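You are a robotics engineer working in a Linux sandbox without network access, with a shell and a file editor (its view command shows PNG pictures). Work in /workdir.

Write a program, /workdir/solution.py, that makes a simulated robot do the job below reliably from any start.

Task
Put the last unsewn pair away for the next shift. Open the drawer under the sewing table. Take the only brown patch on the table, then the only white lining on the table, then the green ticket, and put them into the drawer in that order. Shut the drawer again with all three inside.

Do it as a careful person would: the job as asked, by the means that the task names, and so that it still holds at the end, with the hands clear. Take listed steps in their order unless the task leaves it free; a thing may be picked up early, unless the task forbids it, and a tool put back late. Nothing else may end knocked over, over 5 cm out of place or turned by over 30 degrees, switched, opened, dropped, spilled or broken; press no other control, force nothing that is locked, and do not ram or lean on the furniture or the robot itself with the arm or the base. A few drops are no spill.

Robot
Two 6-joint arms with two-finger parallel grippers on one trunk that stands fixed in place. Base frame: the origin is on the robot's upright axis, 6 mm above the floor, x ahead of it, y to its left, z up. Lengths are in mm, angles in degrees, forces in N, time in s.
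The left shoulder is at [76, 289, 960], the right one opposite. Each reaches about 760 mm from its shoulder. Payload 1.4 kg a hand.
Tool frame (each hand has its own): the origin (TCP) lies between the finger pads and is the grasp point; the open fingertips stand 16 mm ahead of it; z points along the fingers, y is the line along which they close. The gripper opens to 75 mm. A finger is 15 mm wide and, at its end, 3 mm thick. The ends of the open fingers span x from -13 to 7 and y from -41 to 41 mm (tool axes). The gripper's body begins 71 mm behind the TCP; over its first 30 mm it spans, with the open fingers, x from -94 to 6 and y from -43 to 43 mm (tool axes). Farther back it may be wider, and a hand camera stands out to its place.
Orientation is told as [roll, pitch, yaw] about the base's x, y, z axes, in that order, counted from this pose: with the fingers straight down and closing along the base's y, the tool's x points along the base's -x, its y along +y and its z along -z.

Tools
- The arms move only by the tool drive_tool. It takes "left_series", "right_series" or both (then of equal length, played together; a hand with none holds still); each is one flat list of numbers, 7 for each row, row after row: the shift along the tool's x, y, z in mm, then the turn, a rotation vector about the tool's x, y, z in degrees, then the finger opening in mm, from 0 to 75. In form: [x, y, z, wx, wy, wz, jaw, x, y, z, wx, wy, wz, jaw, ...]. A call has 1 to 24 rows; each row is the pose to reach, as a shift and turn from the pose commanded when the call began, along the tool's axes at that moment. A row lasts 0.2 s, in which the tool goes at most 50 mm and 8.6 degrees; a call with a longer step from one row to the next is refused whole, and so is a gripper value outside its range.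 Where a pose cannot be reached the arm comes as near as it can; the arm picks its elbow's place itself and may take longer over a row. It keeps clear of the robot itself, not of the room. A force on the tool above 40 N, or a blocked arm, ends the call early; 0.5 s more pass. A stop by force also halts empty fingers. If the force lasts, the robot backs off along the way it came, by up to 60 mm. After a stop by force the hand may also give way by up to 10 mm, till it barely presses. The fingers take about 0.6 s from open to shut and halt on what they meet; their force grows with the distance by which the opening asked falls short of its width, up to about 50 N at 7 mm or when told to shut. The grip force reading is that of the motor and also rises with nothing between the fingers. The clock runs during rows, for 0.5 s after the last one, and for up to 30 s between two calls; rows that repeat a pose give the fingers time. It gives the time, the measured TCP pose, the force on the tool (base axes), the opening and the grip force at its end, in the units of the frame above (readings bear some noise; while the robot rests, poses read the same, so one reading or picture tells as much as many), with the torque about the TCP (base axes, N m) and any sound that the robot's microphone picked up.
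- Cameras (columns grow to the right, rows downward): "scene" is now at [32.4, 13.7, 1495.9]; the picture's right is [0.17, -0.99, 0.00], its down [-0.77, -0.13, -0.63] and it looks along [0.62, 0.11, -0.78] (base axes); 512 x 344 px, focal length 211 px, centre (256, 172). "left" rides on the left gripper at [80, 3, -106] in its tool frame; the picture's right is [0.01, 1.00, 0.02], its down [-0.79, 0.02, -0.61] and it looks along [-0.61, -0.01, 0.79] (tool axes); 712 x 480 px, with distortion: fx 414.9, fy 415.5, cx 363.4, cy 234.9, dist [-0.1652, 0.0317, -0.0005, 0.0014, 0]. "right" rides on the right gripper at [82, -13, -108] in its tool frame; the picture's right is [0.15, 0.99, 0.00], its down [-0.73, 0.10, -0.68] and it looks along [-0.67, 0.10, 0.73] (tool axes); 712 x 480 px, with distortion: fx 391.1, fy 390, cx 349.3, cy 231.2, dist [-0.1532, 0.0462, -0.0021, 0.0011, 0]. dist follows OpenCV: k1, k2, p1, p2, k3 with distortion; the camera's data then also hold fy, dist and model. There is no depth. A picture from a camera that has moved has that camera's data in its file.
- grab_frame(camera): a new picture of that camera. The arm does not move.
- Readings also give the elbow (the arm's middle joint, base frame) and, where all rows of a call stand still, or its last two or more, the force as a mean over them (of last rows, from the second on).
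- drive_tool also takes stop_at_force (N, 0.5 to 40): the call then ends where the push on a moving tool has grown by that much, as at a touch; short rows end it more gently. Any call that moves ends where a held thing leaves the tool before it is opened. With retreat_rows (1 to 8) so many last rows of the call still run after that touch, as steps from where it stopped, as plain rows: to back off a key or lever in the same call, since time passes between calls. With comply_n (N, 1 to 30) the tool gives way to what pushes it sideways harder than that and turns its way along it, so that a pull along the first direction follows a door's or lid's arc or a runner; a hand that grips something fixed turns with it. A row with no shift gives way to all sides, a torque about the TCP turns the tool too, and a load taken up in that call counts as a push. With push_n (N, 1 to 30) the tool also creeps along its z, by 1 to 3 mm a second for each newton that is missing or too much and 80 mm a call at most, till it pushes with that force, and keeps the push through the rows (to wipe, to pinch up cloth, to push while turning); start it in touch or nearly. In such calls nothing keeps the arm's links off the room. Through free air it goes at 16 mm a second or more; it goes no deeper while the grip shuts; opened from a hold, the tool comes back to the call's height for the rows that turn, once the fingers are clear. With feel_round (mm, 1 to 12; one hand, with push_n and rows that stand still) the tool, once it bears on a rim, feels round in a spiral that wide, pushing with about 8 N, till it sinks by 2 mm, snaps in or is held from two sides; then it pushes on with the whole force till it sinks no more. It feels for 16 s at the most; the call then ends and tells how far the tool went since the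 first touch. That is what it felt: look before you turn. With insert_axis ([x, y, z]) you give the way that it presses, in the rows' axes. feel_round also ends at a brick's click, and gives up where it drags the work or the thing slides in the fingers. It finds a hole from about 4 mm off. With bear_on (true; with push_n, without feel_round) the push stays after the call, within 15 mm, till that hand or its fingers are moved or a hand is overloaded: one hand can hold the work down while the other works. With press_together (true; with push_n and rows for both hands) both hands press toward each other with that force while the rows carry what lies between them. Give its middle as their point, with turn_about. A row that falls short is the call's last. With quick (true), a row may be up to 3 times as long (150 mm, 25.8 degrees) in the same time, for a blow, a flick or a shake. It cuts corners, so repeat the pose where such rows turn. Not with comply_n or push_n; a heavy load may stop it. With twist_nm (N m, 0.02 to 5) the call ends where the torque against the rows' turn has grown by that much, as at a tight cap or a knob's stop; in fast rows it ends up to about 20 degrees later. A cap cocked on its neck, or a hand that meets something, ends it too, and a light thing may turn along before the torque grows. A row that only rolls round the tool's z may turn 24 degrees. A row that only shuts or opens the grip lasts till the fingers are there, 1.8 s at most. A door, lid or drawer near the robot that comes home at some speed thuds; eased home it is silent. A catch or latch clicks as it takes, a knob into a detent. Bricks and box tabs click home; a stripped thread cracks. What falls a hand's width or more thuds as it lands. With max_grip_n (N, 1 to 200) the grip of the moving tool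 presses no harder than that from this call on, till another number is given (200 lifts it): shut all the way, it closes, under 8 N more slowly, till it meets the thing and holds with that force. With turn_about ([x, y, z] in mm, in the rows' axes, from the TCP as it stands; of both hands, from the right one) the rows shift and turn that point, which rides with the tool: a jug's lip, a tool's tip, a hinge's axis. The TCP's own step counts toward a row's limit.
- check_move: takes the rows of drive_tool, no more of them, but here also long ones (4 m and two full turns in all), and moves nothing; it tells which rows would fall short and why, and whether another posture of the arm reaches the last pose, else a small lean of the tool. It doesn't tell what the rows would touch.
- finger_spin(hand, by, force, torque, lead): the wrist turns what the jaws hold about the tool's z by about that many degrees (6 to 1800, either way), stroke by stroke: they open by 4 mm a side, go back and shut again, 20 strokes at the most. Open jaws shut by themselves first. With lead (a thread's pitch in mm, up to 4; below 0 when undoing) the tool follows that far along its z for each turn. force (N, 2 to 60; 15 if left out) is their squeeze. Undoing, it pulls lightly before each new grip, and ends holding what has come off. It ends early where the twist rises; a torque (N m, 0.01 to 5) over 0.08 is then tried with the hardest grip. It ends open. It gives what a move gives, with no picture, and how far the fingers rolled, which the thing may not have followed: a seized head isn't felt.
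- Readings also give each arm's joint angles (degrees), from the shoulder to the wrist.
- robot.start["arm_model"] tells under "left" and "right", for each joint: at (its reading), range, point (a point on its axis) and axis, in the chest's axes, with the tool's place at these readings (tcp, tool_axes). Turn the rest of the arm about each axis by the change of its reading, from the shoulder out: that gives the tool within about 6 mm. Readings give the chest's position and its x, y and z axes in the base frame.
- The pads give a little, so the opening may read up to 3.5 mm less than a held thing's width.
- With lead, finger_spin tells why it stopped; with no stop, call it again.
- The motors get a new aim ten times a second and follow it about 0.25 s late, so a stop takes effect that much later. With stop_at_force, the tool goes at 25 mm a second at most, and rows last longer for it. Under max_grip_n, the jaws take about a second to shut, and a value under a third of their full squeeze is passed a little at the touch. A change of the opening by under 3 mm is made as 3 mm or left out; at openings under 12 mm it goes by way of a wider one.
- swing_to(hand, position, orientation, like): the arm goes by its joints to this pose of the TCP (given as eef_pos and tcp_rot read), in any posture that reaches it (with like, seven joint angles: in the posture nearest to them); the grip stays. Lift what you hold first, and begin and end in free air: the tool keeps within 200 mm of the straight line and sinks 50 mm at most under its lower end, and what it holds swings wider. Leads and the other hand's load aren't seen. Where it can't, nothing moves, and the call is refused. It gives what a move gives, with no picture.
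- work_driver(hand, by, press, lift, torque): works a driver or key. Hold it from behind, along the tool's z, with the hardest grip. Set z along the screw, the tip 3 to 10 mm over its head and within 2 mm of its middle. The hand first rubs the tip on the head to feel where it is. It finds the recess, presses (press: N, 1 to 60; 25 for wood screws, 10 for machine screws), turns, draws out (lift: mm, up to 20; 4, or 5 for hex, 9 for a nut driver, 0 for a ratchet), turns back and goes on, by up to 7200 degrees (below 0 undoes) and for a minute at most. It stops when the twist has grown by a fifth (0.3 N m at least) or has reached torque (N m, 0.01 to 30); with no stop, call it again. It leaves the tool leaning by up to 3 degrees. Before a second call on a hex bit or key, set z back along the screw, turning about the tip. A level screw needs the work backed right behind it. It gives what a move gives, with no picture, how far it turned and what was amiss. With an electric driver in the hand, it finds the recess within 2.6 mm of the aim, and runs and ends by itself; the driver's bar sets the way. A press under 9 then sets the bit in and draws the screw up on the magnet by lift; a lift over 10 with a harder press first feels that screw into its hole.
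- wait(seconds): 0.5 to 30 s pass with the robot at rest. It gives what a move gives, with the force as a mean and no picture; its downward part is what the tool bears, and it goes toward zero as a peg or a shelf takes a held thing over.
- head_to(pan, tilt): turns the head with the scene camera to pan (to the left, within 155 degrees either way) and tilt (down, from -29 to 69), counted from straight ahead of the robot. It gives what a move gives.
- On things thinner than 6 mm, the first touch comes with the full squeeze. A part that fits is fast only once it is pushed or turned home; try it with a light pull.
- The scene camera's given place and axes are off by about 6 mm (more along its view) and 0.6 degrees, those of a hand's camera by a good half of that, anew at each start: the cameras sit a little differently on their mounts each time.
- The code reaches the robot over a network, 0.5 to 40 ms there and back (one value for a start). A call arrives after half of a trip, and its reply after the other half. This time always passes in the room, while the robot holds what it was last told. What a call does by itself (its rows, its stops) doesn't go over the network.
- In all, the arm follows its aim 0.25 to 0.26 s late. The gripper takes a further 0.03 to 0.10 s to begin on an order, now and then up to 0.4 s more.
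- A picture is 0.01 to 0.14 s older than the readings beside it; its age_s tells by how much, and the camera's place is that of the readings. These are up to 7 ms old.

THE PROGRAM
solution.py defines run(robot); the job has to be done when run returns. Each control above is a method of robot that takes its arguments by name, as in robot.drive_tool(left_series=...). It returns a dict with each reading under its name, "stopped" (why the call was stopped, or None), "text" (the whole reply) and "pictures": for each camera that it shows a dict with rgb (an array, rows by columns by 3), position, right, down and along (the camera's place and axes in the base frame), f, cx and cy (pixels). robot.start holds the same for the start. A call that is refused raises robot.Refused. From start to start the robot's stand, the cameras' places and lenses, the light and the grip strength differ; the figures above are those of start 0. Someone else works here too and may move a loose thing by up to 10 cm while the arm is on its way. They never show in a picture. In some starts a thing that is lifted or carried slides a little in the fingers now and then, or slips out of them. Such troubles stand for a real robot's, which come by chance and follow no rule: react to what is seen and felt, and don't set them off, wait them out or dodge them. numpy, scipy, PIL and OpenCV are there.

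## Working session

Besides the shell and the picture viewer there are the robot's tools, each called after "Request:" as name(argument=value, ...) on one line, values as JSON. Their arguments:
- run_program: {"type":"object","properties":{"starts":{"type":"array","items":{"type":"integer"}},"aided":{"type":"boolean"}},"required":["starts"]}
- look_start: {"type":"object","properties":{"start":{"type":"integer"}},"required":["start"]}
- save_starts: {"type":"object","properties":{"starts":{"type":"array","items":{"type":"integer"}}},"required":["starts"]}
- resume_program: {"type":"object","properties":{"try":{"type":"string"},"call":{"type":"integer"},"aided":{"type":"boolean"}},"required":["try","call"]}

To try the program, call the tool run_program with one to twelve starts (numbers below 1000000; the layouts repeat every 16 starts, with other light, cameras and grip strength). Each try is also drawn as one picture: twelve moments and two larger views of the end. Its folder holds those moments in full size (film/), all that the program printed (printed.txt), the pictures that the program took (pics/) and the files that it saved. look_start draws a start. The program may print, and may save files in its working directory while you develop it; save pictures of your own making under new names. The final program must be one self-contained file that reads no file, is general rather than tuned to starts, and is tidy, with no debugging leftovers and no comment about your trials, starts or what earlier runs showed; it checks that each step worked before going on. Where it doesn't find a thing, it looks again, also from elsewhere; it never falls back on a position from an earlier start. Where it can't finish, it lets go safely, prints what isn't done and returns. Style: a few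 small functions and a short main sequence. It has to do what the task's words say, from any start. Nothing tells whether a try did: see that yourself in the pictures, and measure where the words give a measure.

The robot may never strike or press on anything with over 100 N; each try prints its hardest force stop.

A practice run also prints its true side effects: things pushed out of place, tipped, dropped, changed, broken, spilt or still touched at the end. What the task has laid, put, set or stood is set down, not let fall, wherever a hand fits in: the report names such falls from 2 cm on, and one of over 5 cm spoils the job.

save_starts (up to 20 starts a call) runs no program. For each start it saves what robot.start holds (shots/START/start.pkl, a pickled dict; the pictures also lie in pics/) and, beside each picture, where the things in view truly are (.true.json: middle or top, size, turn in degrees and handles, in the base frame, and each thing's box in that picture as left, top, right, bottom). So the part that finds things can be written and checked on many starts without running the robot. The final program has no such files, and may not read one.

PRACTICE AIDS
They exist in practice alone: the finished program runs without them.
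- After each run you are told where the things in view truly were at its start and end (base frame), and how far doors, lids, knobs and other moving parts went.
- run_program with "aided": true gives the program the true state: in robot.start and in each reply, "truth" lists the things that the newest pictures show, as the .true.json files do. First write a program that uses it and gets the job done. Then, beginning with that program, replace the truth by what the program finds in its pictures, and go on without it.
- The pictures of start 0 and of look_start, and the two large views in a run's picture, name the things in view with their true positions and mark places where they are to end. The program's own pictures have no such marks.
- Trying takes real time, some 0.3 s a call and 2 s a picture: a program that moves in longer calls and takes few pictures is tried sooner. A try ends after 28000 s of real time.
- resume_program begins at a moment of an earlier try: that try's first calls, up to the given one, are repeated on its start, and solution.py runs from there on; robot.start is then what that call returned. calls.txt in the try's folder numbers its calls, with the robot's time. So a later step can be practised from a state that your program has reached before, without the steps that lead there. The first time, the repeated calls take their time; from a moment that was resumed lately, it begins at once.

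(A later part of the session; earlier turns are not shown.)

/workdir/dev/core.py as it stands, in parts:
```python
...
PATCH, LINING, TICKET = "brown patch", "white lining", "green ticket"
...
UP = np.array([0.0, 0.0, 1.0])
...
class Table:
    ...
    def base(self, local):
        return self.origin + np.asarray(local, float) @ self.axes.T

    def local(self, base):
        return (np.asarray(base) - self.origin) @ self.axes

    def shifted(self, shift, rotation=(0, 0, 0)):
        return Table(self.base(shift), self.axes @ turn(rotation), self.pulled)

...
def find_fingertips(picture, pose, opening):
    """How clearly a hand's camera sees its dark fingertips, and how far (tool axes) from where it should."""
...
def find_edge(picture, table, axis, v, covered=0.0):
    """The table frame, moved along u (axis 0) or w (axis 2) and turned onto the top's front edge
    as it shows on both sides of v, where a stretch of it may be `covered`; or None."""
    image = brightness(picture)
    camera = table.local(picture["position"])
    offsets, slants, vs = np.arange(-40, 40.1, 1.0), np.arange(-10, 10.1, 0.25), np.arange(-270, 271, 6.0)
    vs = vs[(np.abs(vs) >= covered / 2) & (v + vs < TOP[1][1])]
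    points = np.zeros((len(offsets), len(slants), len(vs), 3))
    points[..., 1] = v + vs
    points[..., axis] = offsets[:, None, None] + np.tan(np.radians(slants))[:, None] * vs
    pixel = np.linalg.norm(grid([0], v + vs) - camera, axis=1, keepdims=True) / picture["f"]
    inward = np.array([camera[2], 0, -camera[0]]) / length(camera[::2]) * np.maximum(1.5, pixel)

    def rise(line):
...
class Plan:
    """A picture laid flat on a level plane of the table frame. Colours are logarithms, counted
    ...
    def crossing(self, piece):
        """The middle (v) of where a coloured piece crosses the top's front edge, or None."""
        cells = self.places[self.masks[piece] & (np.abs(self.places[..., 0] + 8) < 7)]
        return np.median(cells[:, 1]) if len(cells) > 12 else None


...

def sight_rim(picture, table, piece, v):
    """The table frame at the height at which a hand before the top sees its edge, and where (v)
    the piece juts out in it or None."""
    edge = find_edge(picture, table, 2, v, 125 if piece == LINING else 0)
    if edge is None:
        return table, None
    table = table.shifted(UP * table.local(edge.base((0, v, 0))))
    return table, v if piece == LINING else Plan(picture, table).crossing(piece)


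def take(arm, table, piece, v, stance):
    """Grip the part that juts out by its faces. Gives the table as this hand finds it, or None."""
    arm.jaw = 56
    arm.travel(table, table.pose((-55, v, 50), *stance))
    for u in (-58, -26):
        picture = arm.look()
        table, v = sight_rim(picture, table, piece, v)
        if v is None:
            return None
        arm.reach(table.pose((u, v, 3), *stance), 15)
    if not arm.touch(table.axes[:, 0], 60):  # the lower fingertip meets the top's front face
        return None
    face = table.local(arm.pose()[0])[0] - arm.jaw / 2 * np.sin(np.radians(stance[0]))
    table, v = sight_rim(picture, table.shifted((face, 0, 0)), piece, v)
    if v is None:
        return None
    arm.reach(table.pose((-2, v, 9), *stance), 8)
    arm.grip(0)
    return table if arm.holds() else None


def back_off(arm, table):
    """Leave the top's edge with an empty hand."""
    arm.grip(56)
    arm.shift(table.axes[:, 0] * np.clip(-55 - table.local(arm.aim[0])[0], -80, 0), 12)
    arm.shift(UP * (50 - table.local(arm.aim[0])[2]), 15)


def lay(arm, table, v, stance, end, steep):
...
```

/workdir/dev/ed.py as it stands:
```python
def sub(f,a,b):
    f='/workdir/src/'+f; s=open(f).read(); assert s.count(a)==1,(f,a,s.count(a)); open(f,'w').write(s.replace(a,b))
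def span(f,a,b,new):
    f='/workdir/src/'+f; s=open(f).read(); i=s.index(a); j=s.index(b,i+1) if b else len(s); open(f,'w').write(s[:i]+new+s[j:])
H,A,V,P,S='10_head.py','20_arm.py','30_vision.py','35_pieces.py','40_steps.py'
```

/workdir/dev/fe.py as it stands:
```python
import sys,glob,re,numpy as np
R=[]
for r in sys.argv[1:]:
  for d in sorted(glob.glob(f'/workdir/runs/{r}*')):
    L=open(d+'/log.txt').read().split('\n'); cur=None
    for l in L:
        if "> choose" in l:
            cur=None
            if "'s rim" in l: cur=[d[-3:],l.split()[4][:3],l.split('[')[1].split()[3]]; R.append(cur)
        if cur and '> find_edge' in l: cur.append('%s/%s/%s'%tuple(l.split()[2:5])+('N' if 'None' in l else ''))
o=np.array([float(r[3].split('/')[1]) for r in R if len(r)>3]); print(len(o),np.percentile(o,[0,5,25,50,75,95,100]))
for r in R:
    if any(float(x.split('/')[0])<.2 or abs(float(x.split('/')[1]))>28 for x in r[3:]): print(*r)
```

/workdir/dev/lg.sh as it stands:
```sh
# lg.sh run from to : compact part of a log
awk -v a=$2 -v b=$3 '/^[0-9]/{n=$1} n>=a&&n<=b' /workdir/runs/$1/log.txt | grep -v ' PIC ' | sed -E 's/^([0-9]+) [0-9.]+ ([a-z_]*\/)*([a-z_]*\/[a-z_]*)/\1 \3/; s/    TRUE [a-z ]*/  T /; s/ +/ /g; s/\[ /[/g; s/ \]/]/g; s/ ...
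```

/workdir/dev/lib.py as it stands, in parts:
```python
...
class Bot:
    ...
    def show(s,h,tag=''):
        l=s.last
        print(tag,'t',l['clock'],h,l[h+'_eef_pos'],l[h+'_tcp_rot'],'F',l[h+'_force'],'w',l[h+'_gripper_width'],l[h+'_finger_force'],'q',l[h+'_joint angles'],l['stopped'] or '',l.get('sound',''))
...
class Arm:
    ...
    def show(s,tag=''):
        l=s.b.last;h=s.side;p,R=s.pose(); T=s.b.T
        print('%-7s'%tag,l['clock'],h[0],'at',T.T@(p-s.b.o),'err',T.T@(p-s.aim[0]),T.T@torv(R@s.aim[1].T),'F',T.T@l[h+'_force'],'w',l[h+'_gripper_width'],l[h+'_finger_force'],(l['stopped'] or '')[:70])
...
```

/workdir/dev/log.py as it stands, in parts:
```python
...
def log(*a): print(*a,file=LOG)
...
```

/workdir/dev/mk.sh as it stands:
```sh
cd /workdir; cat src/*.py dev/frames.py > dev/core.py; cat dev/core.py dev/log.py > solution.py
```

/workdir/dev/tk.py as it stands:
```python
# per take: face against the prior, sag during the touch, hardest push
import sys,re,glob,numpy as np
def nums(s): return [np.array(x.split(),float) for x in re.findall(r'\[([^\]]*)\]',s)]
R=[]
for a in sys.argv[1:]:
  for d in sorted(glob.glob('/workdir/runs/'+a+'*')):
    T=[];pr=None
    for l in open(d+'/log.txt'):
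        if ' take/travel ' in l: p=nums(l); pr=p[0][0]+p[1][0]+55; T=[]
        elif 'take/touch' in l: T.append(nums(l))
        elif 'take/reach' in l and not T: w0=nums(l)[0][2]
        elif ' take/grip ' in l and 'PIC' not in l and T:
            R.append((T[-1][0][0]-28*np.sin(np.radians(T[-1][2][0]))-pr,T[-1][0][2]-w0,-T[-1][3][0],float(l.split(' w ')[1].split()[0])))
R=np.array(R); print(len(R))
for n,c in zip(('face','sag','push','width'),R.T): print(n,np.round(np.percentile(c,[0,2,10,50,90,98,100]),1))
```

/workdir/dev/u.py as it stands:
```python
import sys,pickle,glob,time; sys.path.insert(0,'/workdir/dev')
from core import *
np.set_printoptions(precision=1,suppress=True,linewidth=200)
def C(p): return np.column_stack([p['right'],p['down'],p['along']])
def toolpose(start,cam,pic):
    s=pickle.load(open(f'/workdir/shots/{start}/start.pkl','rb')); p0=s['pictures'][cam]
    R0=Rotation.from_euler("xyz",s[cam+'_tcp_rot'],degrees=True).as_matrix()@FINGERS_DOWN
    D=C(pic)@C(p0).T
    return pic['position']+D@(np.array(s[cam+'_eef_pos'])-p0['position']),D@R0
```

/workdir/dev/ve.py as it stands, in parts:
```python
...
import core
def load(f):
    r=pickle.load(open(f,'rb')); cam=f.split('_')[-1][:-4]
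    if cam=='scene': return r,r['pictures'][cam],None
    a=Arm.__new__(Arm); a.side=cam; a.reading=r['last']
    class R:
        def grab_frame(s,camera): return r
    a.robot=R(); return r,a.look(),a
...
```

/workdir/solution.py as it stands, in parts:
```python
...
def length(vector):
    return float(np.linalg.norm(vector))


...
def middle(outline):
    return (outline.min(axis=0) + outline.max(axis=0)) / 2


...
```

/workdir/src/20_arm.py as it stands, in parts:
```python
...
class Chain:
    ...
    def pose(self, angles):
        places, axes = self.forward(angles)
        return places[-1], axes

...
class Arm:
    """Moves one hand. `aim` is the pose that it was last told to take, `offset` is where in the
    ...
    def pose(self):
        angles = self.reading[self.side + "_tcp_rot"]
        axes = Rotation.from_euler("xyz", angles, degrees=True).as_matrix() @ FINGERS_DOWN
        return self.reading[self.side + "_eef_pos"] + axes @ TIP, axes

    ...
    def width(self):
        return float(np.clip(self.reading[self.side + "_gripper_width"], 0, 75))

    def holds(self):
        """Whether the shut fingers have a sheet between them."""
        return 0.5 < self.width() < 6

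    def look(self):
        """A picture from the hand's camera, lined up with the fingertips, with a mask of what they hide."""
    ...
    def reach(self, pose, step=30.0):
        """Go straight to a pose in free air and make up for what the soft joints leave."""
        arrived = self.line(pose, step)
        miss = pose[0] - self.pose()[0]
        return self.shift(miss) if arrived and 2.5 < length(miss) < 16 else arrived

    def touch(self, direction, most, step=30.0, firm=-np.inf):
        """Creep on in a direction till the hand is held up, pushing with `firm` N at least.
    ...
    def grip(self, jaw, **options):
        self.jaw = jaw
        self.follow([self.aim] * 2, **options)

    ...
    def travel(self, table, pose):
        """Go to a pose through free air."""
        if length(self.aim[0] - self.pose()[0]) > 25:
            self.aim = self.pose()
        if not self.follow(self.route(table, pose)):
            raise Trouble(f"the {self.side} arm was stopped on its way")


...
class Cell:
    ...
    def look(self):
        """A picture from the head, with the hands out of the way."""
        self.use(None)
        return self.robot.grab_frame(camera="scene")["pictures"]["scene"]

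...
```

```bash
cd /workdir/dev; python3 - <<'E'
from ed import *
sub(V,"np.arange(-10, 10.1, 0.25)","np.arange(-12, 12.1, 0.25)")
E
sh mk.sh; cat > ov.py <<'E'
# true overhang and foot position at the end of each slide (aided runs)
import sys,glob,re,numpy as np
for r in sys.argv[1:]:
  for d in sorted(glob.glob(f'/workdir/runs/{r}*')):
    L=open(d+'/log.txt').read().split('\n'); out=[]
    for i,l in enumerate(L):
        if '> choose the piece' in l: st=l.split('piece')[1].replace('.','').replace('  ',' ')
        if 'slide_to_edge/relax' in l:
            t=[x for x in L[i:i+6] if 'TRUE green' in x]
            if t:
                g=re.findall(r'\[([^\]]*)\]',t[0]); us=[float(x.split()[0]) for x in g]
                out.append(f'{st} mid {us[0]:.0f} jut {-min(us[1:]):.0f}')
    print(d[-3:],*out)
E
python3 ov.py 017 018
```

```text
320  right [45 0 65] room 30 mid 17 jut 17
321  left [ 75 -15 50] room 30 mid 14 jut 22
322  left [ 75 -30 -35] room 30 mid 12 jut 24
323  right [75 15 35] room 30 mid 15 jut 21
324  left [ 75 -15 50] room 30 mid 16 jut 20
327  right [ 45  0 -65] room 30 mid 12 jut 25
331  right [65 0 50] room 30 mid 13 jut 24
333  right [75 15 35] room 30 mid 16 jut 21
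322  left [ 75 -30 -35] room 30 mid 14 jut 21  right [ 65  0 -50] room 30 mid 16 jut 19
323  right [65 0 35] room 30 mid 15 jut 22
339  right [75 0 35] room 30 mid 15 jut 22
341  right [65 0 50] room 30 mid 16 jut 21
344  right [65 15 50] room 30 mid 16 jut 21
346  right [45 0 65] room 30 mid 16 jut 22
348  left [75 0 50] room 30 mid 15 jut 21
351  right [65 0 50] room 30 mid 15 jut 22
```

Request:
run_program(starts=[503,504,519,522,514,535], aided=true)

```text
start 503: the program ran to its end; ended at 342 s after 251 calls; force stops 0; side effects: none; picture: runs/020_start503/film.png
truly, at the start (base frame, mm): table drawer middle [708.0, -6.0, 673.0], slid to 0.0 (shut 0.0, open 230.0); brown patch middle [728.0, -158.0, 770.0], its own corners [[643.0, -134.0, 770.0], [720.0, -245.0, 770.0], [812.0, -181.0, 770.0], [735.0, -70.0, 770.0]], 100% lying open; white lining middle [524.0, 49.0, 769.0], its own corners [[440.0, 60.0, 769.0], [529.0, -37.0, 769.0], [608.0, 46.0, 769.0], [519.0, 134.0, 769.0]], 100% lying open; green bundle ticket middle [660.0, -10.0, 769.0], its own corners [[632.0, 12.0, 769.0], [637.0, -39.0, 769.0], [688.0, -32.0, 769.0], [683.0, 20.0, 769.0]], 100% lying open
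truly, at the end (base frame, mm): table drawer middle [708.0, -6.0, 673.0], slid to 0.0 (shut 0.0, open 230.0); brown patch middle [694.0, -51.0, 668.0], its own corners [[610.0, -25.0, 675.0], [683.0, -138.0, 669.0], [777.0, -77.0, 664.0], [703.0, 36.0, 662.0]], 100% lying open; white lining middle [700.0, -43.0, 668.0], its own corners [[617.0, -30.0, 676.0], [703.0, -128.0, 670.0], [784.0, -48.0, 662.0], [696.0, 42.0, 662.0]], 100% lying open; green bundle ticket middle [705.0, -43.0, 670.0], its own corners [[682.0, -15.0, 669.0], [676.0, -67.0, 674.0], [727.0, -70.0, 671.0], [734.0, -19.0, 666.0]], 100% lying open
truly, parts that move: table drawer slides from 0 (shut) to 230 (open) mm: 0 at the start, 0 to 206.3 on the way, 0 at the end; bobbin slide plate slides from 0 (shut) to 50 (open) mm: 0 at the start, 0 to 0 on the way, 0 at the end; presser foot slides from 0 (shut) to 12 (open) mm: 12 at the start, 12 to 12 on the way, 12 at the end; main tension knob turns from -180 (shut) to 180 (open) degrees: 0 at the start, 0 to 0 on the way, 0 at the end; needle bar slides from -1 (shut) to 32 (open) mm: 0 at the start, 0 to 0 on the way, 0 at the end; foot lifter lever turns from 0 (shut) to 80 (open) degrees: 80 at the start, 80 to 80 on the way, 80 at the end; foot pressure knob turns from -180 (shut) to 180 (open) degrees: 0 at the start, 0 to 0 on the way, 0 at the end; feed dog slides from -5 (shut) to 5 (open) mm: 0 at the start, 0 to 0 on the way, 0 at the end
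The patch, the lining and the ticket lie in the shut drawer.

start 504: the program ran to its end; ended at 452 s after 302 calls; force stops 0; side effects: none; picture: runs/020_start504/film.png
truly, at the start (base frame, mm): table drawer middle [636.0, -51.0, 668.0], slid to 0.0 (shut 0.0, open 230.0); brown patch middle [541.0, -170.0, 765.0], its own corners [[499.0, -92.0, 765.0], [472.0, -225.0, 765.0], [582.0, -247.0, 765.0], [609.0, -114.0, 765.0]], 100% lying open; white lining middle [549.0, 120.0, 764.0], its own corners [[498.0, 189.0, 764.0], [491.0, 57.0, 764.0], [605.0, 57.0, 764.0], [606.0, 183.0, 764.0]], 100% lying open; green bundle ticket middle [601.0, -19.0, 764.0], its own corners [[597.0, 17.0, 764.0], [563.0, -23.0, 764.0], [604.0, -54.0, 764.0], [638.0, -15.0, 764.0]], 100% lying open; thread take-up lever middle [606.0, -350.0, 996.0], turned to 0.0 degrees (shut -2.0, open 58.0); upper tension knob middle [580.0, -390.0, 989.0], turned to -0.0 degrees (shut -180.0, open 180.0); main tension knob middle [585.0, -385.0, 874.0], turned to 0.0 degrees (shut -180.0, open 180.0); grey tie strip middle [659.0, -62.0, 766.0], its own corners [[601.0, -56.0, 765.0], [719.0, 41.0, 765.0], [729.0, 32.0, 765.0], [614.0, -51.0, 765.0]], 100% lying open; needle bar middle [654.0, -341.0, 840.0], slid to 0.0 (shut -1.0, open 32.0); foot pressure knob middle [676.0, -338.0, 1036.0], turned to 0.0 degrees (shut -180.0, open 180.0); bobbin slide plate middle [654.0, -301.0, 765.0], slid to 0.0 (shut 0.0, open 50.0); presser foot middle [666.0, -341.0, 805.0], slid to 12.0 (shut 0.0, open 12.0); feed dog middle [654.0, -341.0, 762.0], slid to 0.0 (shut -5.0, open 5.0)
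truly, at the end (base frame, mm): table drawer middle [636.0, -51.0, 668.0], slid to -0.0 (shut 0.0, open 230.0); brown patch middle [626.0, -64.0, 661.0], its own corners [[586.0, 14.0, 666.0], [557.0, -118.0, 664.0], [666.0, -142.0, 657.0], [695.0, -10.0, 657.0]], 100% lying open; white lining middle [630.0, -71.0, 662.0], its own corners [[608.0, 11.0, 662.0], [553.0, -108.0, 665.0], [658.0, -151.0, 659.0], [706.0, -35.0, 658.0]], 100% lying open; green bundle ticket middle [607.0, -59.0, 665.0], its own corners [[584.0, -31.0, 668.0], [579.0, -83.0, 672.0], [629.0, -86.0, 663.0], [635.0, -34.0, 661.0]], 100% lying open
truly, parts that move: table drawer slides from 0 (shut) to 230 (open) mm: 0 at the start, 0 to 176.9 on the way, -0 at the end; thread take-up lever turns from -2 (shut) to 58 (open) degrees: 0 at the start, 0 to 0 on the way, 0 at the end; upper tension knob turns from -180 (shut) to 180 (open) degrees: -0 at the start, -0 to -0 on the way, -0 at the end; main tension knob turns from -180 (shut) to 180 (open) degrees: 0 at the start, 0 to 0 on the way, 0 at the end; needle bar slides from -1 (shut) to 32 (open) mm: 0 at the start, 0 to 0 on the way, 0 at the end; foot pressure knob turns from -180 (shut) to 180 (open) degrees: 0 at the start, 0 to 0 on the way, 0 at the end; bobbin slide plate slides from 0 (shut) to 50 (open) mm: 0 at the start, 0 to 0 on the way, 0 at the end; presser foot slides from 0 (shut) to 12 (open) mm: 12 at the start, 12 to 12 on the way, 12 at the end
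The patch, the lining and the ticket lie in the shut drawer.

start 519: the program ran to its end; ended at 364 s after 265 calls; force stops 0; side effects: none; picture: runs/020_start519/film.png
truly, at the start (base frame, mm): table drawer middle [708.0, -6.0, 673.0], slid to 0.0 (shut 0.0, open 230.0); brown patch middle [728.0, -158.0, 770.0], its own corners [[643.0, -134.0, 770.0], [720.0, -245.0, 770.0], [812.0, -181.0, 770.0], [735.0, -70.0, 770.0]], 100% lying open; white lining middle [524.0, 49.0, 769.0], its own corners [[440.0, 60.0, 769.0], [529.0, -37.0, 769.0], [608.0, 46.0, 769.0], [519.0, 134.0, 769.0]], 100% lying open; green bundle ticket middle [660.0, -10.0, 769.0], its own corners [[632.0, 12.0, 769.0], [637.0, -39.0, 769.0], [688.0, -32.0, 769.0], [683.0, 20.0, 769.0]], 100% lying open
truly, at the end (base frame, mm): table drawer middle [708.0, -7.0, 673.0], slid to 0.0 (shut 0.0, open 230.0); brown patch middle [687.0, -48.0, 668.0], its own corners [[609.0, -9.0, 674.0], [663.0, -132.0, 669.0], [765.0, -87.0, 668.0], [710.0, 36.0, 662.0]], 100% lying open; white lining middle [695.0, -63.0, 669.0], its own corners [[610.0, -63.0, 675.0], [711.0, -146.0, 669.0], [778.0, -55.0, 664.0], [678.0, 20.0, 665.0]], 100% lying open; green bundle ticket middle [709.0, -50.0, 670.0], its own corners [[691.0, -20.0, 668.0], [677.0, -69.0, 673.0], [727.0, -80.0, 672.0], [741.0, -31.0, 667.0]], 100% lying open
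truly, parts that move: table drawer slides from 0 (shut) to 230 (open) mm: 0 at the start, 0 to 203.5 on the way, 0 at the end; bobbin slide plate slides from 0 (shut) to 50 (open) mm: 0 at the start, 0 to 0 on the way, 0 at the end; presser foot slides from 0 (shut) to 12 (open) mm: 12 at the start, 12 to 12 on the way, 12 at the end; main tension knob turns from -180 (shut) to 180 (open) degrees: 0 at the start, 0 to 0 on the way, 0 at the end; thread take-up lever turns from -2 (shut) to 58 (open) degrees: 0 at the start, 0 to 0 on the way, 0 at the end; needle bar slides from -1 (shut) to 32 (open) mm: 0 at the start, 0 to 0 on the way, 0 at the end; foot lifter lever turns from 0 (shut) to 80 (open) degrees: 80 at the start, 80 to 80 on the way, 80 at the end; foot pressure knob turns from -180 (shut) to 180 (open) degrees: 0 at the start, 0 to 0 on the way, 0 at the end
The patch, the lining and the ticket lie in the shut drawer.

start 522: the program ran to its end; ended at 349 s after 257 calls; force stops 0; side effects: none; picture: runs/020_start522/film.png
truly, at the start (base frame, mm): table drawer middle [661.0, -28.0, 655.0], slid to 39.0 (shut 0.0, open 230.0); brown patch middle [603.0, -147.0, 752.0], its own corners [[562.0, -68.0, 752.0], [533.0, -201.0, 752.0], [643.0, -225.0, 752.0], [672.0, -92.0, 752.0]], 100% lying open; white lining middle [616.0, 143.0, 751.0], its own corners [[567.0, 212.0, 751.0], [557.0, 81.0, 751.0], [671.0, 79.0, 751.0], [675.0, 205.0, 751.0]], 100% lying open; green bundle ticket middle [666.0, 3.0, 751.0], its own corners [[663.0, 39.0, 751.0], [628.0, 0.0, 751.0], [669.0, -32.0, 751.0], [703.0, 7.0, 751.0]], 100% lying open; white tailor chalk middle [555.0, -95.0, 646.0], turned -92.0 degrees; silver bobbin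 middle [548.0, -5.0, 648.0], turned -32.0 degrees; silver bobbin middle [550.0, 75.0, 648.0], turned -92.0 degrees; silver bobbin middle [549.0, 35.0, 648.0], turned -62.0 degrees; upper tension knob middle [638.0, -368.0, 976.0], turned to -0.0 degrees (shut -180.0, open 180.0); gold bobbin middle [593.0, -6.0, 648.0], turned -52.0 degrees; main tension knob middle [643.0, -362.0, 860.0], turned to 0.0 degrees (shut -180.0, open 180.0); gold bobbin middle [595.0, 74.0, 648.0], turned -92.0 degrees; gold bobbin middle [594.0, 34.0, 648.0], turned -72.0 degrees
truly, at the end (base frame, mm): table drawer middle [700.0, -29.0, 655.0], slid to 0.0 (shut 0.0, open 230.0); brown patch middle [692.0, -27.0, 647.0], its own corners [[647.0, 48.0, 653.0], [627.0, -86.0, 651.0], [738.0, -103.0, 644.0], [758.0, 31.0, 644.0]], 100% lying open; drawer under the table top [664.0, -28.0, 643.0], turned -92.0 degrees; white lining middle [668.0, -53.0, 650.0], its own corners [[616.0, 14.0, 660.0], [612.0, -117.0, 650.0], [726.0, -114.0, 645.0], [723.0, 11.0, 645.0]], 100% lying open; green bundle ticket middle [692.0, -47.0, 649.0], its own corners [[675.0, -16.0, 651.0], [659.0, -66.0, 651.0], [709.0, -78.0, 646.0], [724.0, -28.0, 647.0]], 100% lying open
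truly, parts that move: table drawer slides from 0 (shut) to 230 (open) mm: 39 at the start, -0 to 213.5 on the way, 0 at the end; upper tension knob turns from -180 (shut) to 180 (open) degrees: -0 at the start, -0 to -0 on the way, -0 at the end; main tension knob turns from -180 (shut) to 180 (open) degrees: 0 at the start, 0 to 0 on the way, 0 at the end; stitch length dial turns from -90 (shut) to 90 (open) degrees: -30 at the start, -30 to -30 on the way, -30 at the end; foot pressure knob turns from -180 (shut) to 180 (open) degrees: 0 at the start, 0 to 0 on the way, 0 at the end; needle bar slides from -1 (shut) to 32 (open) mm: 0 at the start, 0 to 0 on the way, 0 at the end; reverse lever turns from 0 (shut) to 25 (open) degrees: -0 at the start, -0 to -0 on the way, -0 at the end; presser foot slides from 0 (shut) to 12 (open) mm: 12 at the start, 12 to 12 on the way, 12 at the end
The patch, the lining and the ticket lie in the shut drawer.

start 514: the program ran to its end; ended at 437 s after 312 calls; force stops 0; side effects: none; picture: runs/020_start514/film.png
truly, at the start (base frame, mm): table drawer middle [656.0, 17.0, 661.0], slid to 40.1 (shut 0.0, open 230.0); brown patch middle [704.0, -106.0, 758.0], its own corners [[619.0, -82.0, 758.0], [696.0, -193.0, 758.0], [789.0, -129.0, 758.0], [711.0, -18.0, 758.0]], 100% lying open; white lining middle [501.0, 102.0, 757.0], its own corners [[416.0, 113.0, 757.0], [506.0, 16.0, 757.0], [585.0, 98.0, 757.0], [496.0, 186.0, 757.0]], 100% lying open; green bundle ticket middle [637.0, 43.0, 757.0], its own corners [[609.0, 65.0, 757.0], [614.0, 13.0, 757.0], [665.0, 21.0, 757.0], [660.0, 72.0, 757.0]], 100% lying open; silver bobbin middle [505.0, 6.0, 654.0], turned -45.0 degrees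; silver bobbin middle [533.0, -22.0, 654.0], turned -15.0 degrees; silver bobbin middle [562.0, -50.0, 654.0], turned 15.0 degrees; gold bobbin middle [536.0, 38.0, 654.0], turned -45.0 degrees; gold bobbin middle [565.0, 10.0, 654.0], turned -25.0 degrees; gold bobbin middle [593.0, -18.0, 654.0], turned -5.0 degrees
truly, at the end (base frame, mm): table drawer middle [684.0, 46.0, 661.0], slid to 0.1 (shut 0.0, open 230.0); brown patch middle [658.0, 10.0, 655.0], its own corners [[578.0, 42.0, 665.0], [642.0, -76.0, 657.0], [740.0, -22.0, 654.0], [674.0, 96.0, 650.0]], 100% lying open; white lining middle [663.0, -5.0, 657.0], its own corners [[580.0, -9.0, 667.0], [682.0, -88.0, 657.0], [746.0, 5.0, 652.0], [643.0, 77.0, 654.0]], 100% lying open; green bundle ticket middle [674.0, 8.0, 657.0], its own corners [[645.0, 29.0, 655.0], [652.0, -22.0, 659.0], [702.0, -13.0, 658.0], [696.0, 39.0, 655.0]], 100% lying open
truly, parts that move: table drawer slides from 0 (shut) to 230 (open) mm: 40.1 at the start, -0 to 203.2 on the way, 0.1 at the end; bobbin slide plate slides from 0 (shut) to 50 (open) mm: 0 at the start, 0 to 0 on the way, 0 at the end; main tension knob turns from -180 (shut) to 180 (open) degrees: 0 at the start, 0 to 0 on the way, 0 at the end; foot lifter lever turns from 0 (shut) to 80 (open) degrees: 80 at the start, 80 to 80 on the way, 80 at the end; foot pressure knob turns from -180 (shut) to 180 (open) degrees: 0 at the start, 0 to 0 on the way, 0 at the end; needle bar slides from -1 (shut) to 32 (open) mm: 0 at the start, 0 to 0 on the way, 0 at the end; presser foot slides from 0 (shut) to 12 (open) mm: 12 at the start, 12 to 12 on the way, 12 at the end; thread take-up lever turns from -2 (shut) to 58 (open) degrees: 0 at the start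, 0 to 0 on the way, 0 at the end
The patch, the lining and the ticket lie in the shut drawer.

start 535: the program ran to its end; ended at 318 s after 236 calls; force stops 0; side effects: none; picture: runs/020_start535/film.png
truly, at the start (base frame, mm): table drawer middle [708.0, -6.0, 673.0], slid to 0.0 (shut 0.0, open 230.0); brown patch middle [728.0, -158.0, 770.0], its own corners [[643.0, -134.0, 770.0], [720.0, -245.0, 770.0], [812.0, -181.0, 770.0], [735.0, -70.0, 770.0]], 100% lying open; white lining middle [524.0, 49.0, 769.0], its own corners [[440.0, 60.0, 769.0], [529.0, -37.0, 769.0], [608.0, 46.0, 769.0], [519.0, 134.0, 769.0]], 100% lying open; green bundle ticket middle [660.0, -10.0, 769.0], its own corners [[632.0, 12.0, 769.0], [637.0, -39.0, 769.0], [688.0, -32.0, 769.0], [683.0, 20.0, 769.0]], 100% lying open
truly, at the end (base frame, mm): table drawer middle [708.0, -6.0, 673.0], slid to -0.0 (shut 0.0, open 230.0); brown patch middle [721.0, -49.0, 666.0], its own corners [[634.0, -46.0, 674.0], [735.0, -136.0, 664.0], [809.0, -52.0, 662.0], [708.0, 37.0, 662.0]], 100% lying open; white lining middle [703.0, -43.0, 668.0], its own corners [[618.0, -47.0, 676.0], [724.0, -125.0, 669.0], [786.0, -31.0, 663.0], [682.0, 39.0, 663.0]], 100% lying open; green bundle ticket middle [710.0, -33.0, 669.0], its own corners [[682.0, -11.0, 669.0], [687.0, -63.0, 673.0], [738.0, -55.0, 669.0], [733.0, -4.0, 665.0]], 100% lying open
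truly, parts that move: table drawer slides from 0 (shut) to 230 (open) mm: 0 at the start, 0 to 196.4 on the way, -0 at the end; bobbin slide plate slides from 0 (shut) to 50 (open) mm: 0 at the start, 0 to 0 on the way, 0 at the end; thread take-up lever turns from -2 (shut) to 58 (open) degrees: 0 at the start, 0 to 0 on the way, 0 at the end; foot lifter lever turns from 0 (shut) to 80 (open) degrees: 80 at the start, 80 to 80 on the way, 80 at the end; presser foot slides from 0 (shut) to 12 (open) mm: 12 at the start, 12 to 12 on the way, 12 at the end; needle bar slides from -1 (shut) to 32 (open) mm: 0 at the start, 0 to 0 on the way, 0 at the end; main tension knob turns from -180 (shut) to 180 (open) degrees: 0 at the start, 0 to 0 on the way, 0 at the end; foot pressure knob turns from -180 (shut) to 180 (open) degrees: 0 at the start, 0 to 0 on the way, 0 at the end
The patch, the lining and the ticket lie in the shut drawer.
```

```bash
cd /workdir; python3 dev/dg.py 020; cd dev; python3 ov.py 020; python3 fe.py 020; python3 tk.py 020
```

```text
020_start503 
  13:Hr215,42,50,0,90 h1.76 h1.43 w9.0 
  34:Sr45,-15,-65 61:Tr-83,12,-15,90,-115,70 over=20 w1.8 top11 top-76 IN brown [ -73  -26 -102] 93:NONE 
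  93:Sl105,-30,-45 
  97:Sl85,-30,-35 122:Tr91,18,0,90,-100,70 over=15 w1.4 top13 top-75 IN white [ -59  -24 -101] 
  159:Sr45,0,-65 191:Tr38,12,0,90,-70,50 over=25 w1.4 top12 top-83 IN green [-69 -24 -99] 
  226:Hr0,50,42,0,90 h2.36 h2.15 w9.1
020_start504 
  13:Hl185,42,80,15,90 h2.14 h2.12 w9.9 
  37:Sr75,0,50 62:Tl-85,30,0,90,-85,70 over=15 w1.6 top21 top-79 IN brown [ -35  -14 -102] 
  103:Sl65,0,50 129:Tr101,30,0,-90,-85,70 over=20 141:noEdge 
  149:Sr75,15,50 174:Tr48,18,-15,-90,-85,70 over=23 w1.6 top11 top-79 IN white [ -30  -22 -101] 
  208:Sr65,15,50 243:Tr24,24,-15,-90,-70,70 over=19 w1.6 top12 top-93 IN green [-41  -8 -99] 
  277:Hl0,80,42,-15,90 h2.89 h2.55 w9.6
020_start514 
  13:Hr215,42,50,0,90 h2.50 h1.71 w9.0 
  33:Sr45,0,-65 61:Tr-61,18,0,90,-100,70 over=28 w1.8 top16 top-74 IN brown [ -52  -12 -103] 
  95:Sr55,15,50 122:Tr92,24,0,90,-100,70 over=14 125:noEdge 
  132:Sr55,0,65 
  161:Sr75,-30,-90 
  165:Sr65,-30,-50 183:Tr54,18,0,90,-100,70 over=18 w1.4 top13 top-83 IN white [ -57  -27 -101] 
  217:Sl75,-30,-35 251:Tr10,12,0,90,-70,50 over=19 w1.4 top10 top-96 IN green [ -71  -19 -100] 
  290:Hr0,50,42,0,90 h2.66 h2.08 w9.4
020_start519 
  13:Hr215,42,50,0,90 h1.73 h1.42 w9.9 
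  33:Sr45,-15,-65 55:Tr-90,12,-15,90,-115,70 over=17 w1.7 top10 top-86 IN brown [ -64  -17 -102] 
  88:Sr65,0,65 113:Tr95,18,0,90,-100,70 over=22 116:noEdge 
  123:Sr65,-30,-50 143:Tr52,12,0,90,-115,70 over=19 w1.7 top12 top-78 IN white [ -62  -34 -101] 
  176:Sr45,-15,-65 207:Tr21,12,0,90,-70,50 over=21 w1.5 top11 top-93 IN green [-66 -32 -99] 
  242:Hr0,50,42,0,90 h2.45 h2.15 w9.2
020_start522 
  13:Hr215,42,70,0,-90 h2.46 h2.11 w9.7 
  34:Sr65,0,50 62:Tr-91,12,-15,-90,-100,70 over=18 w1.6 top11 top-80 IN brown [ -45    7 -104] 
  97:Sl55,0,65 127:Tl62,12,0,90,-100,70 over=17 w1.6 top13 top-72 IN white [ -67  -19 -101] 
  161:Sr45,0,65 194:Tr28,12,0,-90,-70,50 over=22 w1.5 top10 top-100 IN green [ -53  -18 -102] 
  230:Hl0,70,42,0,90 h2.28 h2.37 w9.8
020_start535 
  13:Hr215,42,50,0,90 h1.67 h1.63 w10.9 
  34:Sr45,-15,-65 56:Tr-69,18,0,90,-100,70 over=16 w1.7 top16 top-81 IN brown [ -51  -42 -103] 
  90:Sr55,0,65 115:Tr97,18,0,90,-100,70 over=22 w1.7 top17 top-68 IN white [ -60  -24 -101] 
  148:Sr45,-15,-65 178:Tr33,12,0,90,-70,60 over=20 w1.7 top11 top-98 IN green [ -46  -20 -100] 
  212:Hr0,50,42,0,90 h2.41 h2.18 w9.6
503  right [ 45  0 -65] room 30 mid 13 jut 25
504  right [65 15 50] room 30 mid 14 jut 19
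514  left [ 75 -30 -35] room 30 mid 19 jut 19
519  right [ 45 -15 -65] room 26 mid 17 jut 21
522  right [45 0 65] room 30 mid 12 jut 22
535  right [ 45 -15 -65] room 20 mid 17 jut 20
21 [-20. -19.  -9.  -4.   2.  36.  40.]
504 lin -90. 0.29/-12/7.0 0.04/-1/4.8N
514 lin 90. 0.07/40/0.5N
514 lin 90. 0.16/2/3.0 0.41/-7/2.0 0.42/-1/1.8
514 tic 90. 0.15/-5/1.0 0.64/0/2.5 0.67/0/2.5
519 pat 90. 0.19/-15/2.0 0.57/8/-0.8 0.56/-1/-1.0
519 lin 90. 0.06/11/-0.8N
519 lin 90. 0.13/36/0.0 0.34/-40/0.5 0.38/-2/-0.8
519 tic 90. 0.16/-9/-0.5 0.67/0/-1.2 0.66/0/-1.2
535 pat 90. 0.27/25/-1.5 0.33/-35/-1.5 0.41/-5/-3.8
535 tic 90. 0.10/-9/0.2 0.57/0/-1.0 0.56/0/-1.0
18
face [-5.3 -5.  -4.5 -1.4  5.6  8.9  9.8]
sag [-1.2 -1.2 -1.  -0.6 -0.1  1.6  2.4]
push [10.  10.  10.7 15.  18.  18.7 19. ]
width [1.4 1.4 1.4 1.6 1.7 1.8 1.8]
```

```bash
cd /workdir/dev; for s in 514:125 519:116 519:146 535:59; do n=${s#*:}; sh lg.sh 020_start${s%:*} $((n-1)) $((n+1)) | head -4; done; python3 ve.py 3 020_start514:125,186 020_start519:116,145,146,147 020_start535:58,59,60,180,181
```

```text
124 take/travel r [-51 87 55] aim [-2 -2 -3] [24 -1 90] F [-2 0 4] w 55 0
 T [47 83 -0] top 1 1 [-14 143 0] [1 11 0] [113 31 1] [94 155 0]
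 > find_edge 0.07 40 0 None
126 back_off/grip r [-51 87 55] aim [-2 -2 -3] [24 -1 90] F [0 0 3] w 55 0
115 take/travel r [-51 82 60] aim [-3 3 -6] [18 0 90] F [-1 0 3] w 56 0
 T [49 85 -0] top 1 1 [-22 132 -1] [18 6 0] [124 46 0] [81 164 0]
 > find_edge 0.06 11 -0 None
117 back_off/grip r [-50 82 60] aim [-3 3 -6] [18 0 90] F [0 0 3] w 56 0
145 take/travel r [36 20 118] aim [-2 -2 6] [32 -10 41] F [9 -5 -2] w 56 0
146 take/travel r [-44 43 60] aim [-3 0 -5] [12 0 89] F [-1 0 3] w 56 0
 T [54 44 -0] top 1 1 [-19 89 0] [24 -36 0] [129 7 1] [84 124 0]
 > find_edge 0.13 36 0 [8 43 41]
58 take/travel r [-4 -74 82] aim [1 -1 9] [27 -5 44] F [5 -5 -2] w 56 0
59 take/travel r [-51 -70 56] aim [2 -3 -1] [18 0 90] F [-3 4 3] w 56 0
 T [47 -87 0] top 1 1 [-16 -26 0] [-1 -161 1] [111 -148 1] [96 -13 1]
 > find_edge 0.27 25 -1 [6 -73 30]Traceback (most recent call last):
  File "/workdir/dev/ve.py", line 29, in <module>
    for d,n,(r,pic,arm),(t,ax,v,*rest) in picks(sys.argv[2:],'edge'):
                                          ~~~~~^^^^^^^^^^^^^^^^^^^^^
  File "/workdir/dev/ve.py", line 25, in picks
    n=int(f.split('/')[-1][1:4]); g=glob.glob(d+f'/f{n:03d}_*')[0]
                                    ~~~~~~~~~~~~~~~~~~~~~~~~~~~^^^
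IndexError: list index out of range
```

View /workdir/dev/o.png

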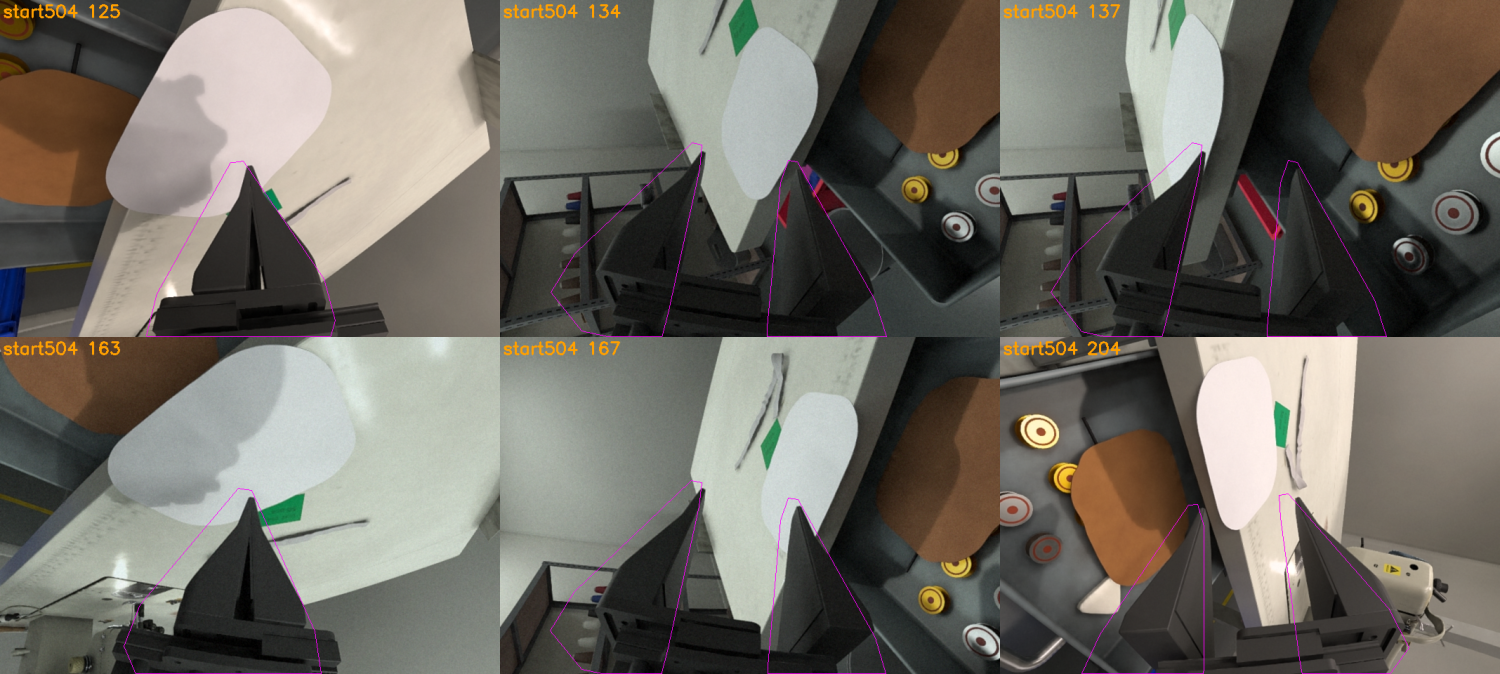

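```bash
cd /workdir/dev; python3 - <<'E'
s=open('ve.py').read()
s=s.replace("a.reading=r['last']","a.reading=r['last']; a.fingertips=tips(f,cam)")
s=s.replace("def load(f):","""import functools,os
@functools.cache
def tips0(d,cam):
    best=(0.4,np.zeros(3)); k=0
    for f in sorted(glob.glob(d+f'/f*_{cam}.pkl')):
        r=pickle.load(open(f,'rb')); a=Arm.__new__(Arm); a.side=cam; a.reading=r['last']
        if a.width()<1:
            best=max(best,find_fingertips(r['pictures'][cam],a.pose(),0),key=lambda s:s[0]); k+=1
            if k>1: break
    return best
def tips(f,cam): return tips0(os.path.dirname(f),cam)
def load(f):""")
s=s.replace("g=glob.glob(d+f'/f{n:03d}_*')[0]","g=(glob.glob(d+f'/f{n:03d}_*')+['scene'])[0]")
open('ve.py','w').write(s)
E
python3 ve.py 3 020_start514:125,186 020_start519:116,147 020_start535:60,181 && echo ok
```

```text
ok
```

View /workdir/dev/o.png

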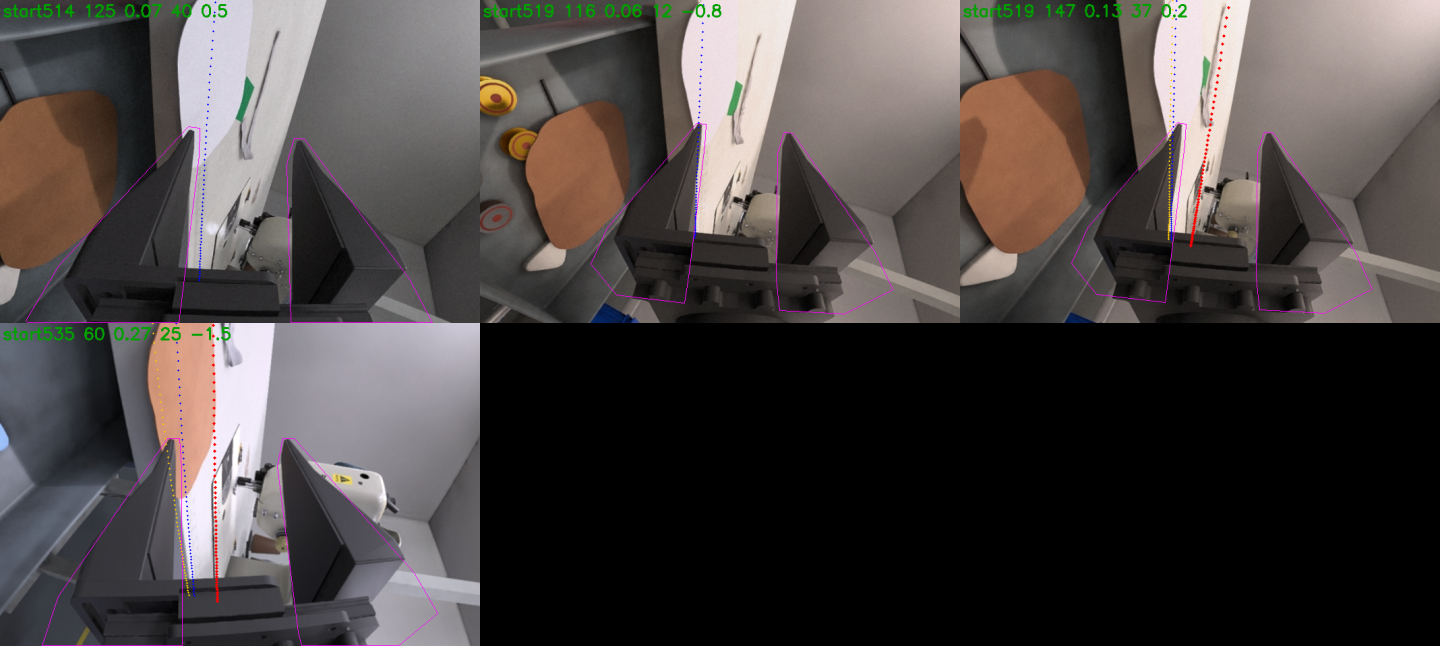

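```bash
cd /workdir/dev; python3 - <<'E'
from ed import *
span(S,'def sight_rim(','def back_off','''def sight_rim(picture, table, piece, v):
    """The table frame at the height at which a hand before the top sees its edge, and where (v)
    the piece juts out in it; None if either doesn't show."""
    edge = find_edge(picture, table, 2, v, 125 if piece == LINING else 0)
    if edge is None:
        return None
    table = table.shifted(UP * table.local(edge.base((0, v, 0))))
    v = v if piece == LINING else Plan(picture, table).crossing(piece)
    return None if v is None else (table, v)


def take(arm, table, piece, v, stance):
    """Grip the part that juts out by its faces. Gives the table as this hand finds it, or None."""
    dip, arm.jaw = stance[0], 0
    arm.travel(table, table.pose((-55, v, 50), *stance))
    arm.look()  # shut fingertips line the camera up best
    arm.grip(56)
    for height in (dip + 8, dip - 4):  # at these the edge shows between the fingers
        arm.reach(table.pose((-58, v, height), *stance), 15)
        picture = arm.look()
        rim = sight_rim(picture, table, piece, v)
        table, v = rim or (table, v)
    if rim is None:
        return None
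    arm.reach(table.pose((-26, v, 3), *stance), 15)
    if not arm.touch(table.axes[:, 0], 60):  # the lower fingertip meets the top's front face
        return None
    face = table.local(arm.pose()[0])[0] - arm.jaw / 2 * np.sin(np.radians(dip))
    rim = sight_rim(picture, table.shifted((face, 0, 0)), piece, v)
    if rim is None:
        return None
    table, v = rim
    arm.reach(table.pose((-2, v, 9), *stance), 8)
    arm.grip(0)
    return table if arm.holds() else None


''')
E
sh mk.sh; sh lg.sh 020_start514 131 161 130 | grep -v 'touch/shift\|travel' | cut -c1-100
```

```text
 T 203.1
 T [-52 -12 -103] top -94 1 [-90 67 -98] [-123 -65 -100] [-14 -91 -107] [18 40 -107]
 T [47 83 -0] top 1 1 [-14 143 0] [1 11 0] [113 31 1] [94 155 0]
 T [129 29 -0] top -0 1 [124 65 0] [93 24 0] [135 -6 0] [167 36 0]
 > find_pull 207 0.91 [-207 -2 0]
 > in_drawer white lining False
 > outline white lining [-25 1] [117 166] mid [46 84] 1.65 [134 160 8]
 > choose the table's edge right [65 18 0 90 -85 60] room 30
 > choose the piece right [55 0 65] room 30
 T [47 83 -0] top 1 1 [-14 143 0] [1 11 0] [113 31 1] [94 155 0]
 > outline white lining [-37 14] [101 173] mid [32 94] 1.74 [134 154 6]
137 slide_to_edge/press_on r [47 79 42] aim [-2 1 -9] [54 -1 65] F [0 -1 2] w 0 42
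138 press_on/shift r [45 78 30] aim [3 -2 -1] [55 -1 66] F [-7 3 0] w 0 42
147 slide_to_edge/shift r [52 76 1] aim [-13 3 -17] [52 -1 65] F [0 0 2] w 0 41
 T [53 82 -0] top 1 1 [-6 143 0] [4 12 0] [118 28 1] [102 152 0]
 > outline white lining [-15 13] [107 166] mid [46 90] 1.38 [122 152 0]
 > find_edge 0.27 -4 0 [-2 82 -1]
149 slide_to_edge/shift r [49 54 1] aim [-11 -1 -17] [52 -1 65] F [-9 6 3] w 0 42
 T [51 59 -0] top 1 1 [-12 116 0] [6 -13 0] [118 9 1] [95 132 0]
 > outline white lining [-11 -9] [107 145] mid [48 68] 1.06 [119 155 0]
 > find_edge 0.27 -1 -0 [-3 60 -1]
151 slide_to_edge/shift r [48 52 2] aim [-18 1 -17] [51 -1 65] F [8 -2 0] w 0 42
 T [50 59 -0] top 1 1 [-14 116 0] [6 -15 0] [118 9 1] [94 132 0]
 > outline white lining [-11 -11] [107 143] mid [48 66] 1.09 [119 155 0]
 > find_edge 0.26 1 0 [-2 58 -1]
153 slide_to_edge/shift r [41 51 1] aim [-19 2 -17] [51 -1 65] F [8 -2 0] w 0 42
 T [43 57 -0] top 1 1 [-21 113 -1] [1 -17 0] [113 9 1] [85 132 0]
 > outline white lining [-26 -10] [106 142] mid [40 66] 1.06 [125 149 7]
 > find_edge 0.28 -2 -0 [-4 58 -1]
155 slide_to_edge/relax r [42 52 2] aim [-1 -1 0] [51 -1 66] F [-3 2 1] w 0 41
156 slide_to_edge/shift r [41 54 30] aim [3 -2 12] [52 0 66] F [-1 0 -3] w 0 41
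 T [40 58 -0] top 1 1 [-24 113 -2] [0 -17 0] [111 11 1] [82 133 0]
 > outline white lining [-30 -11] [114 151] mid [42 70] 1.18 [131 154 13]
 > find_edge 0.38 4 0 [-0 62 -1]
 T 203.1
 T [-52 -12 -103] top -94 1 [-90 67 -98] [-123 -65 -100] [-14 -91 -107] [18 40 -107]
 T [40 58 -0] top 1 1 [-24 113 -2] [0 -17 0] [111 11 1] [82 133 0]
 T [129 29 -0] top -0 1 [124 65 0] [93 24 0] [134 -5 0] [167 36 0]
 > find_pull 207 0.92 [-207 -2 0]
 > in_drawer white lining False
 > choose look for the white lining right [75 -30 -90] room 30
```

```bash
cd /workdir; cat > dev/fake.py <<'E'

_locate=locate; FAKED=set()
def locate(cell,piece,picture):
    o=_locate(cell,piece,picture)
    if piece in FAKED: return o
    FAKED.add(piece); rng=np.random.default_rng(int(picture['rgb'].sum()))
    while True:
        d=rng.uniform(-100,100,2); m=middle(o)+d
        if 40<length(d)<100 and o[:,0].min()+d[0]>0 and -170<m[1]<200: break
    log('      > FAKE',d); return o+d
E
cat dev/fake.py >> solution.py
```

```text
(no output)
```

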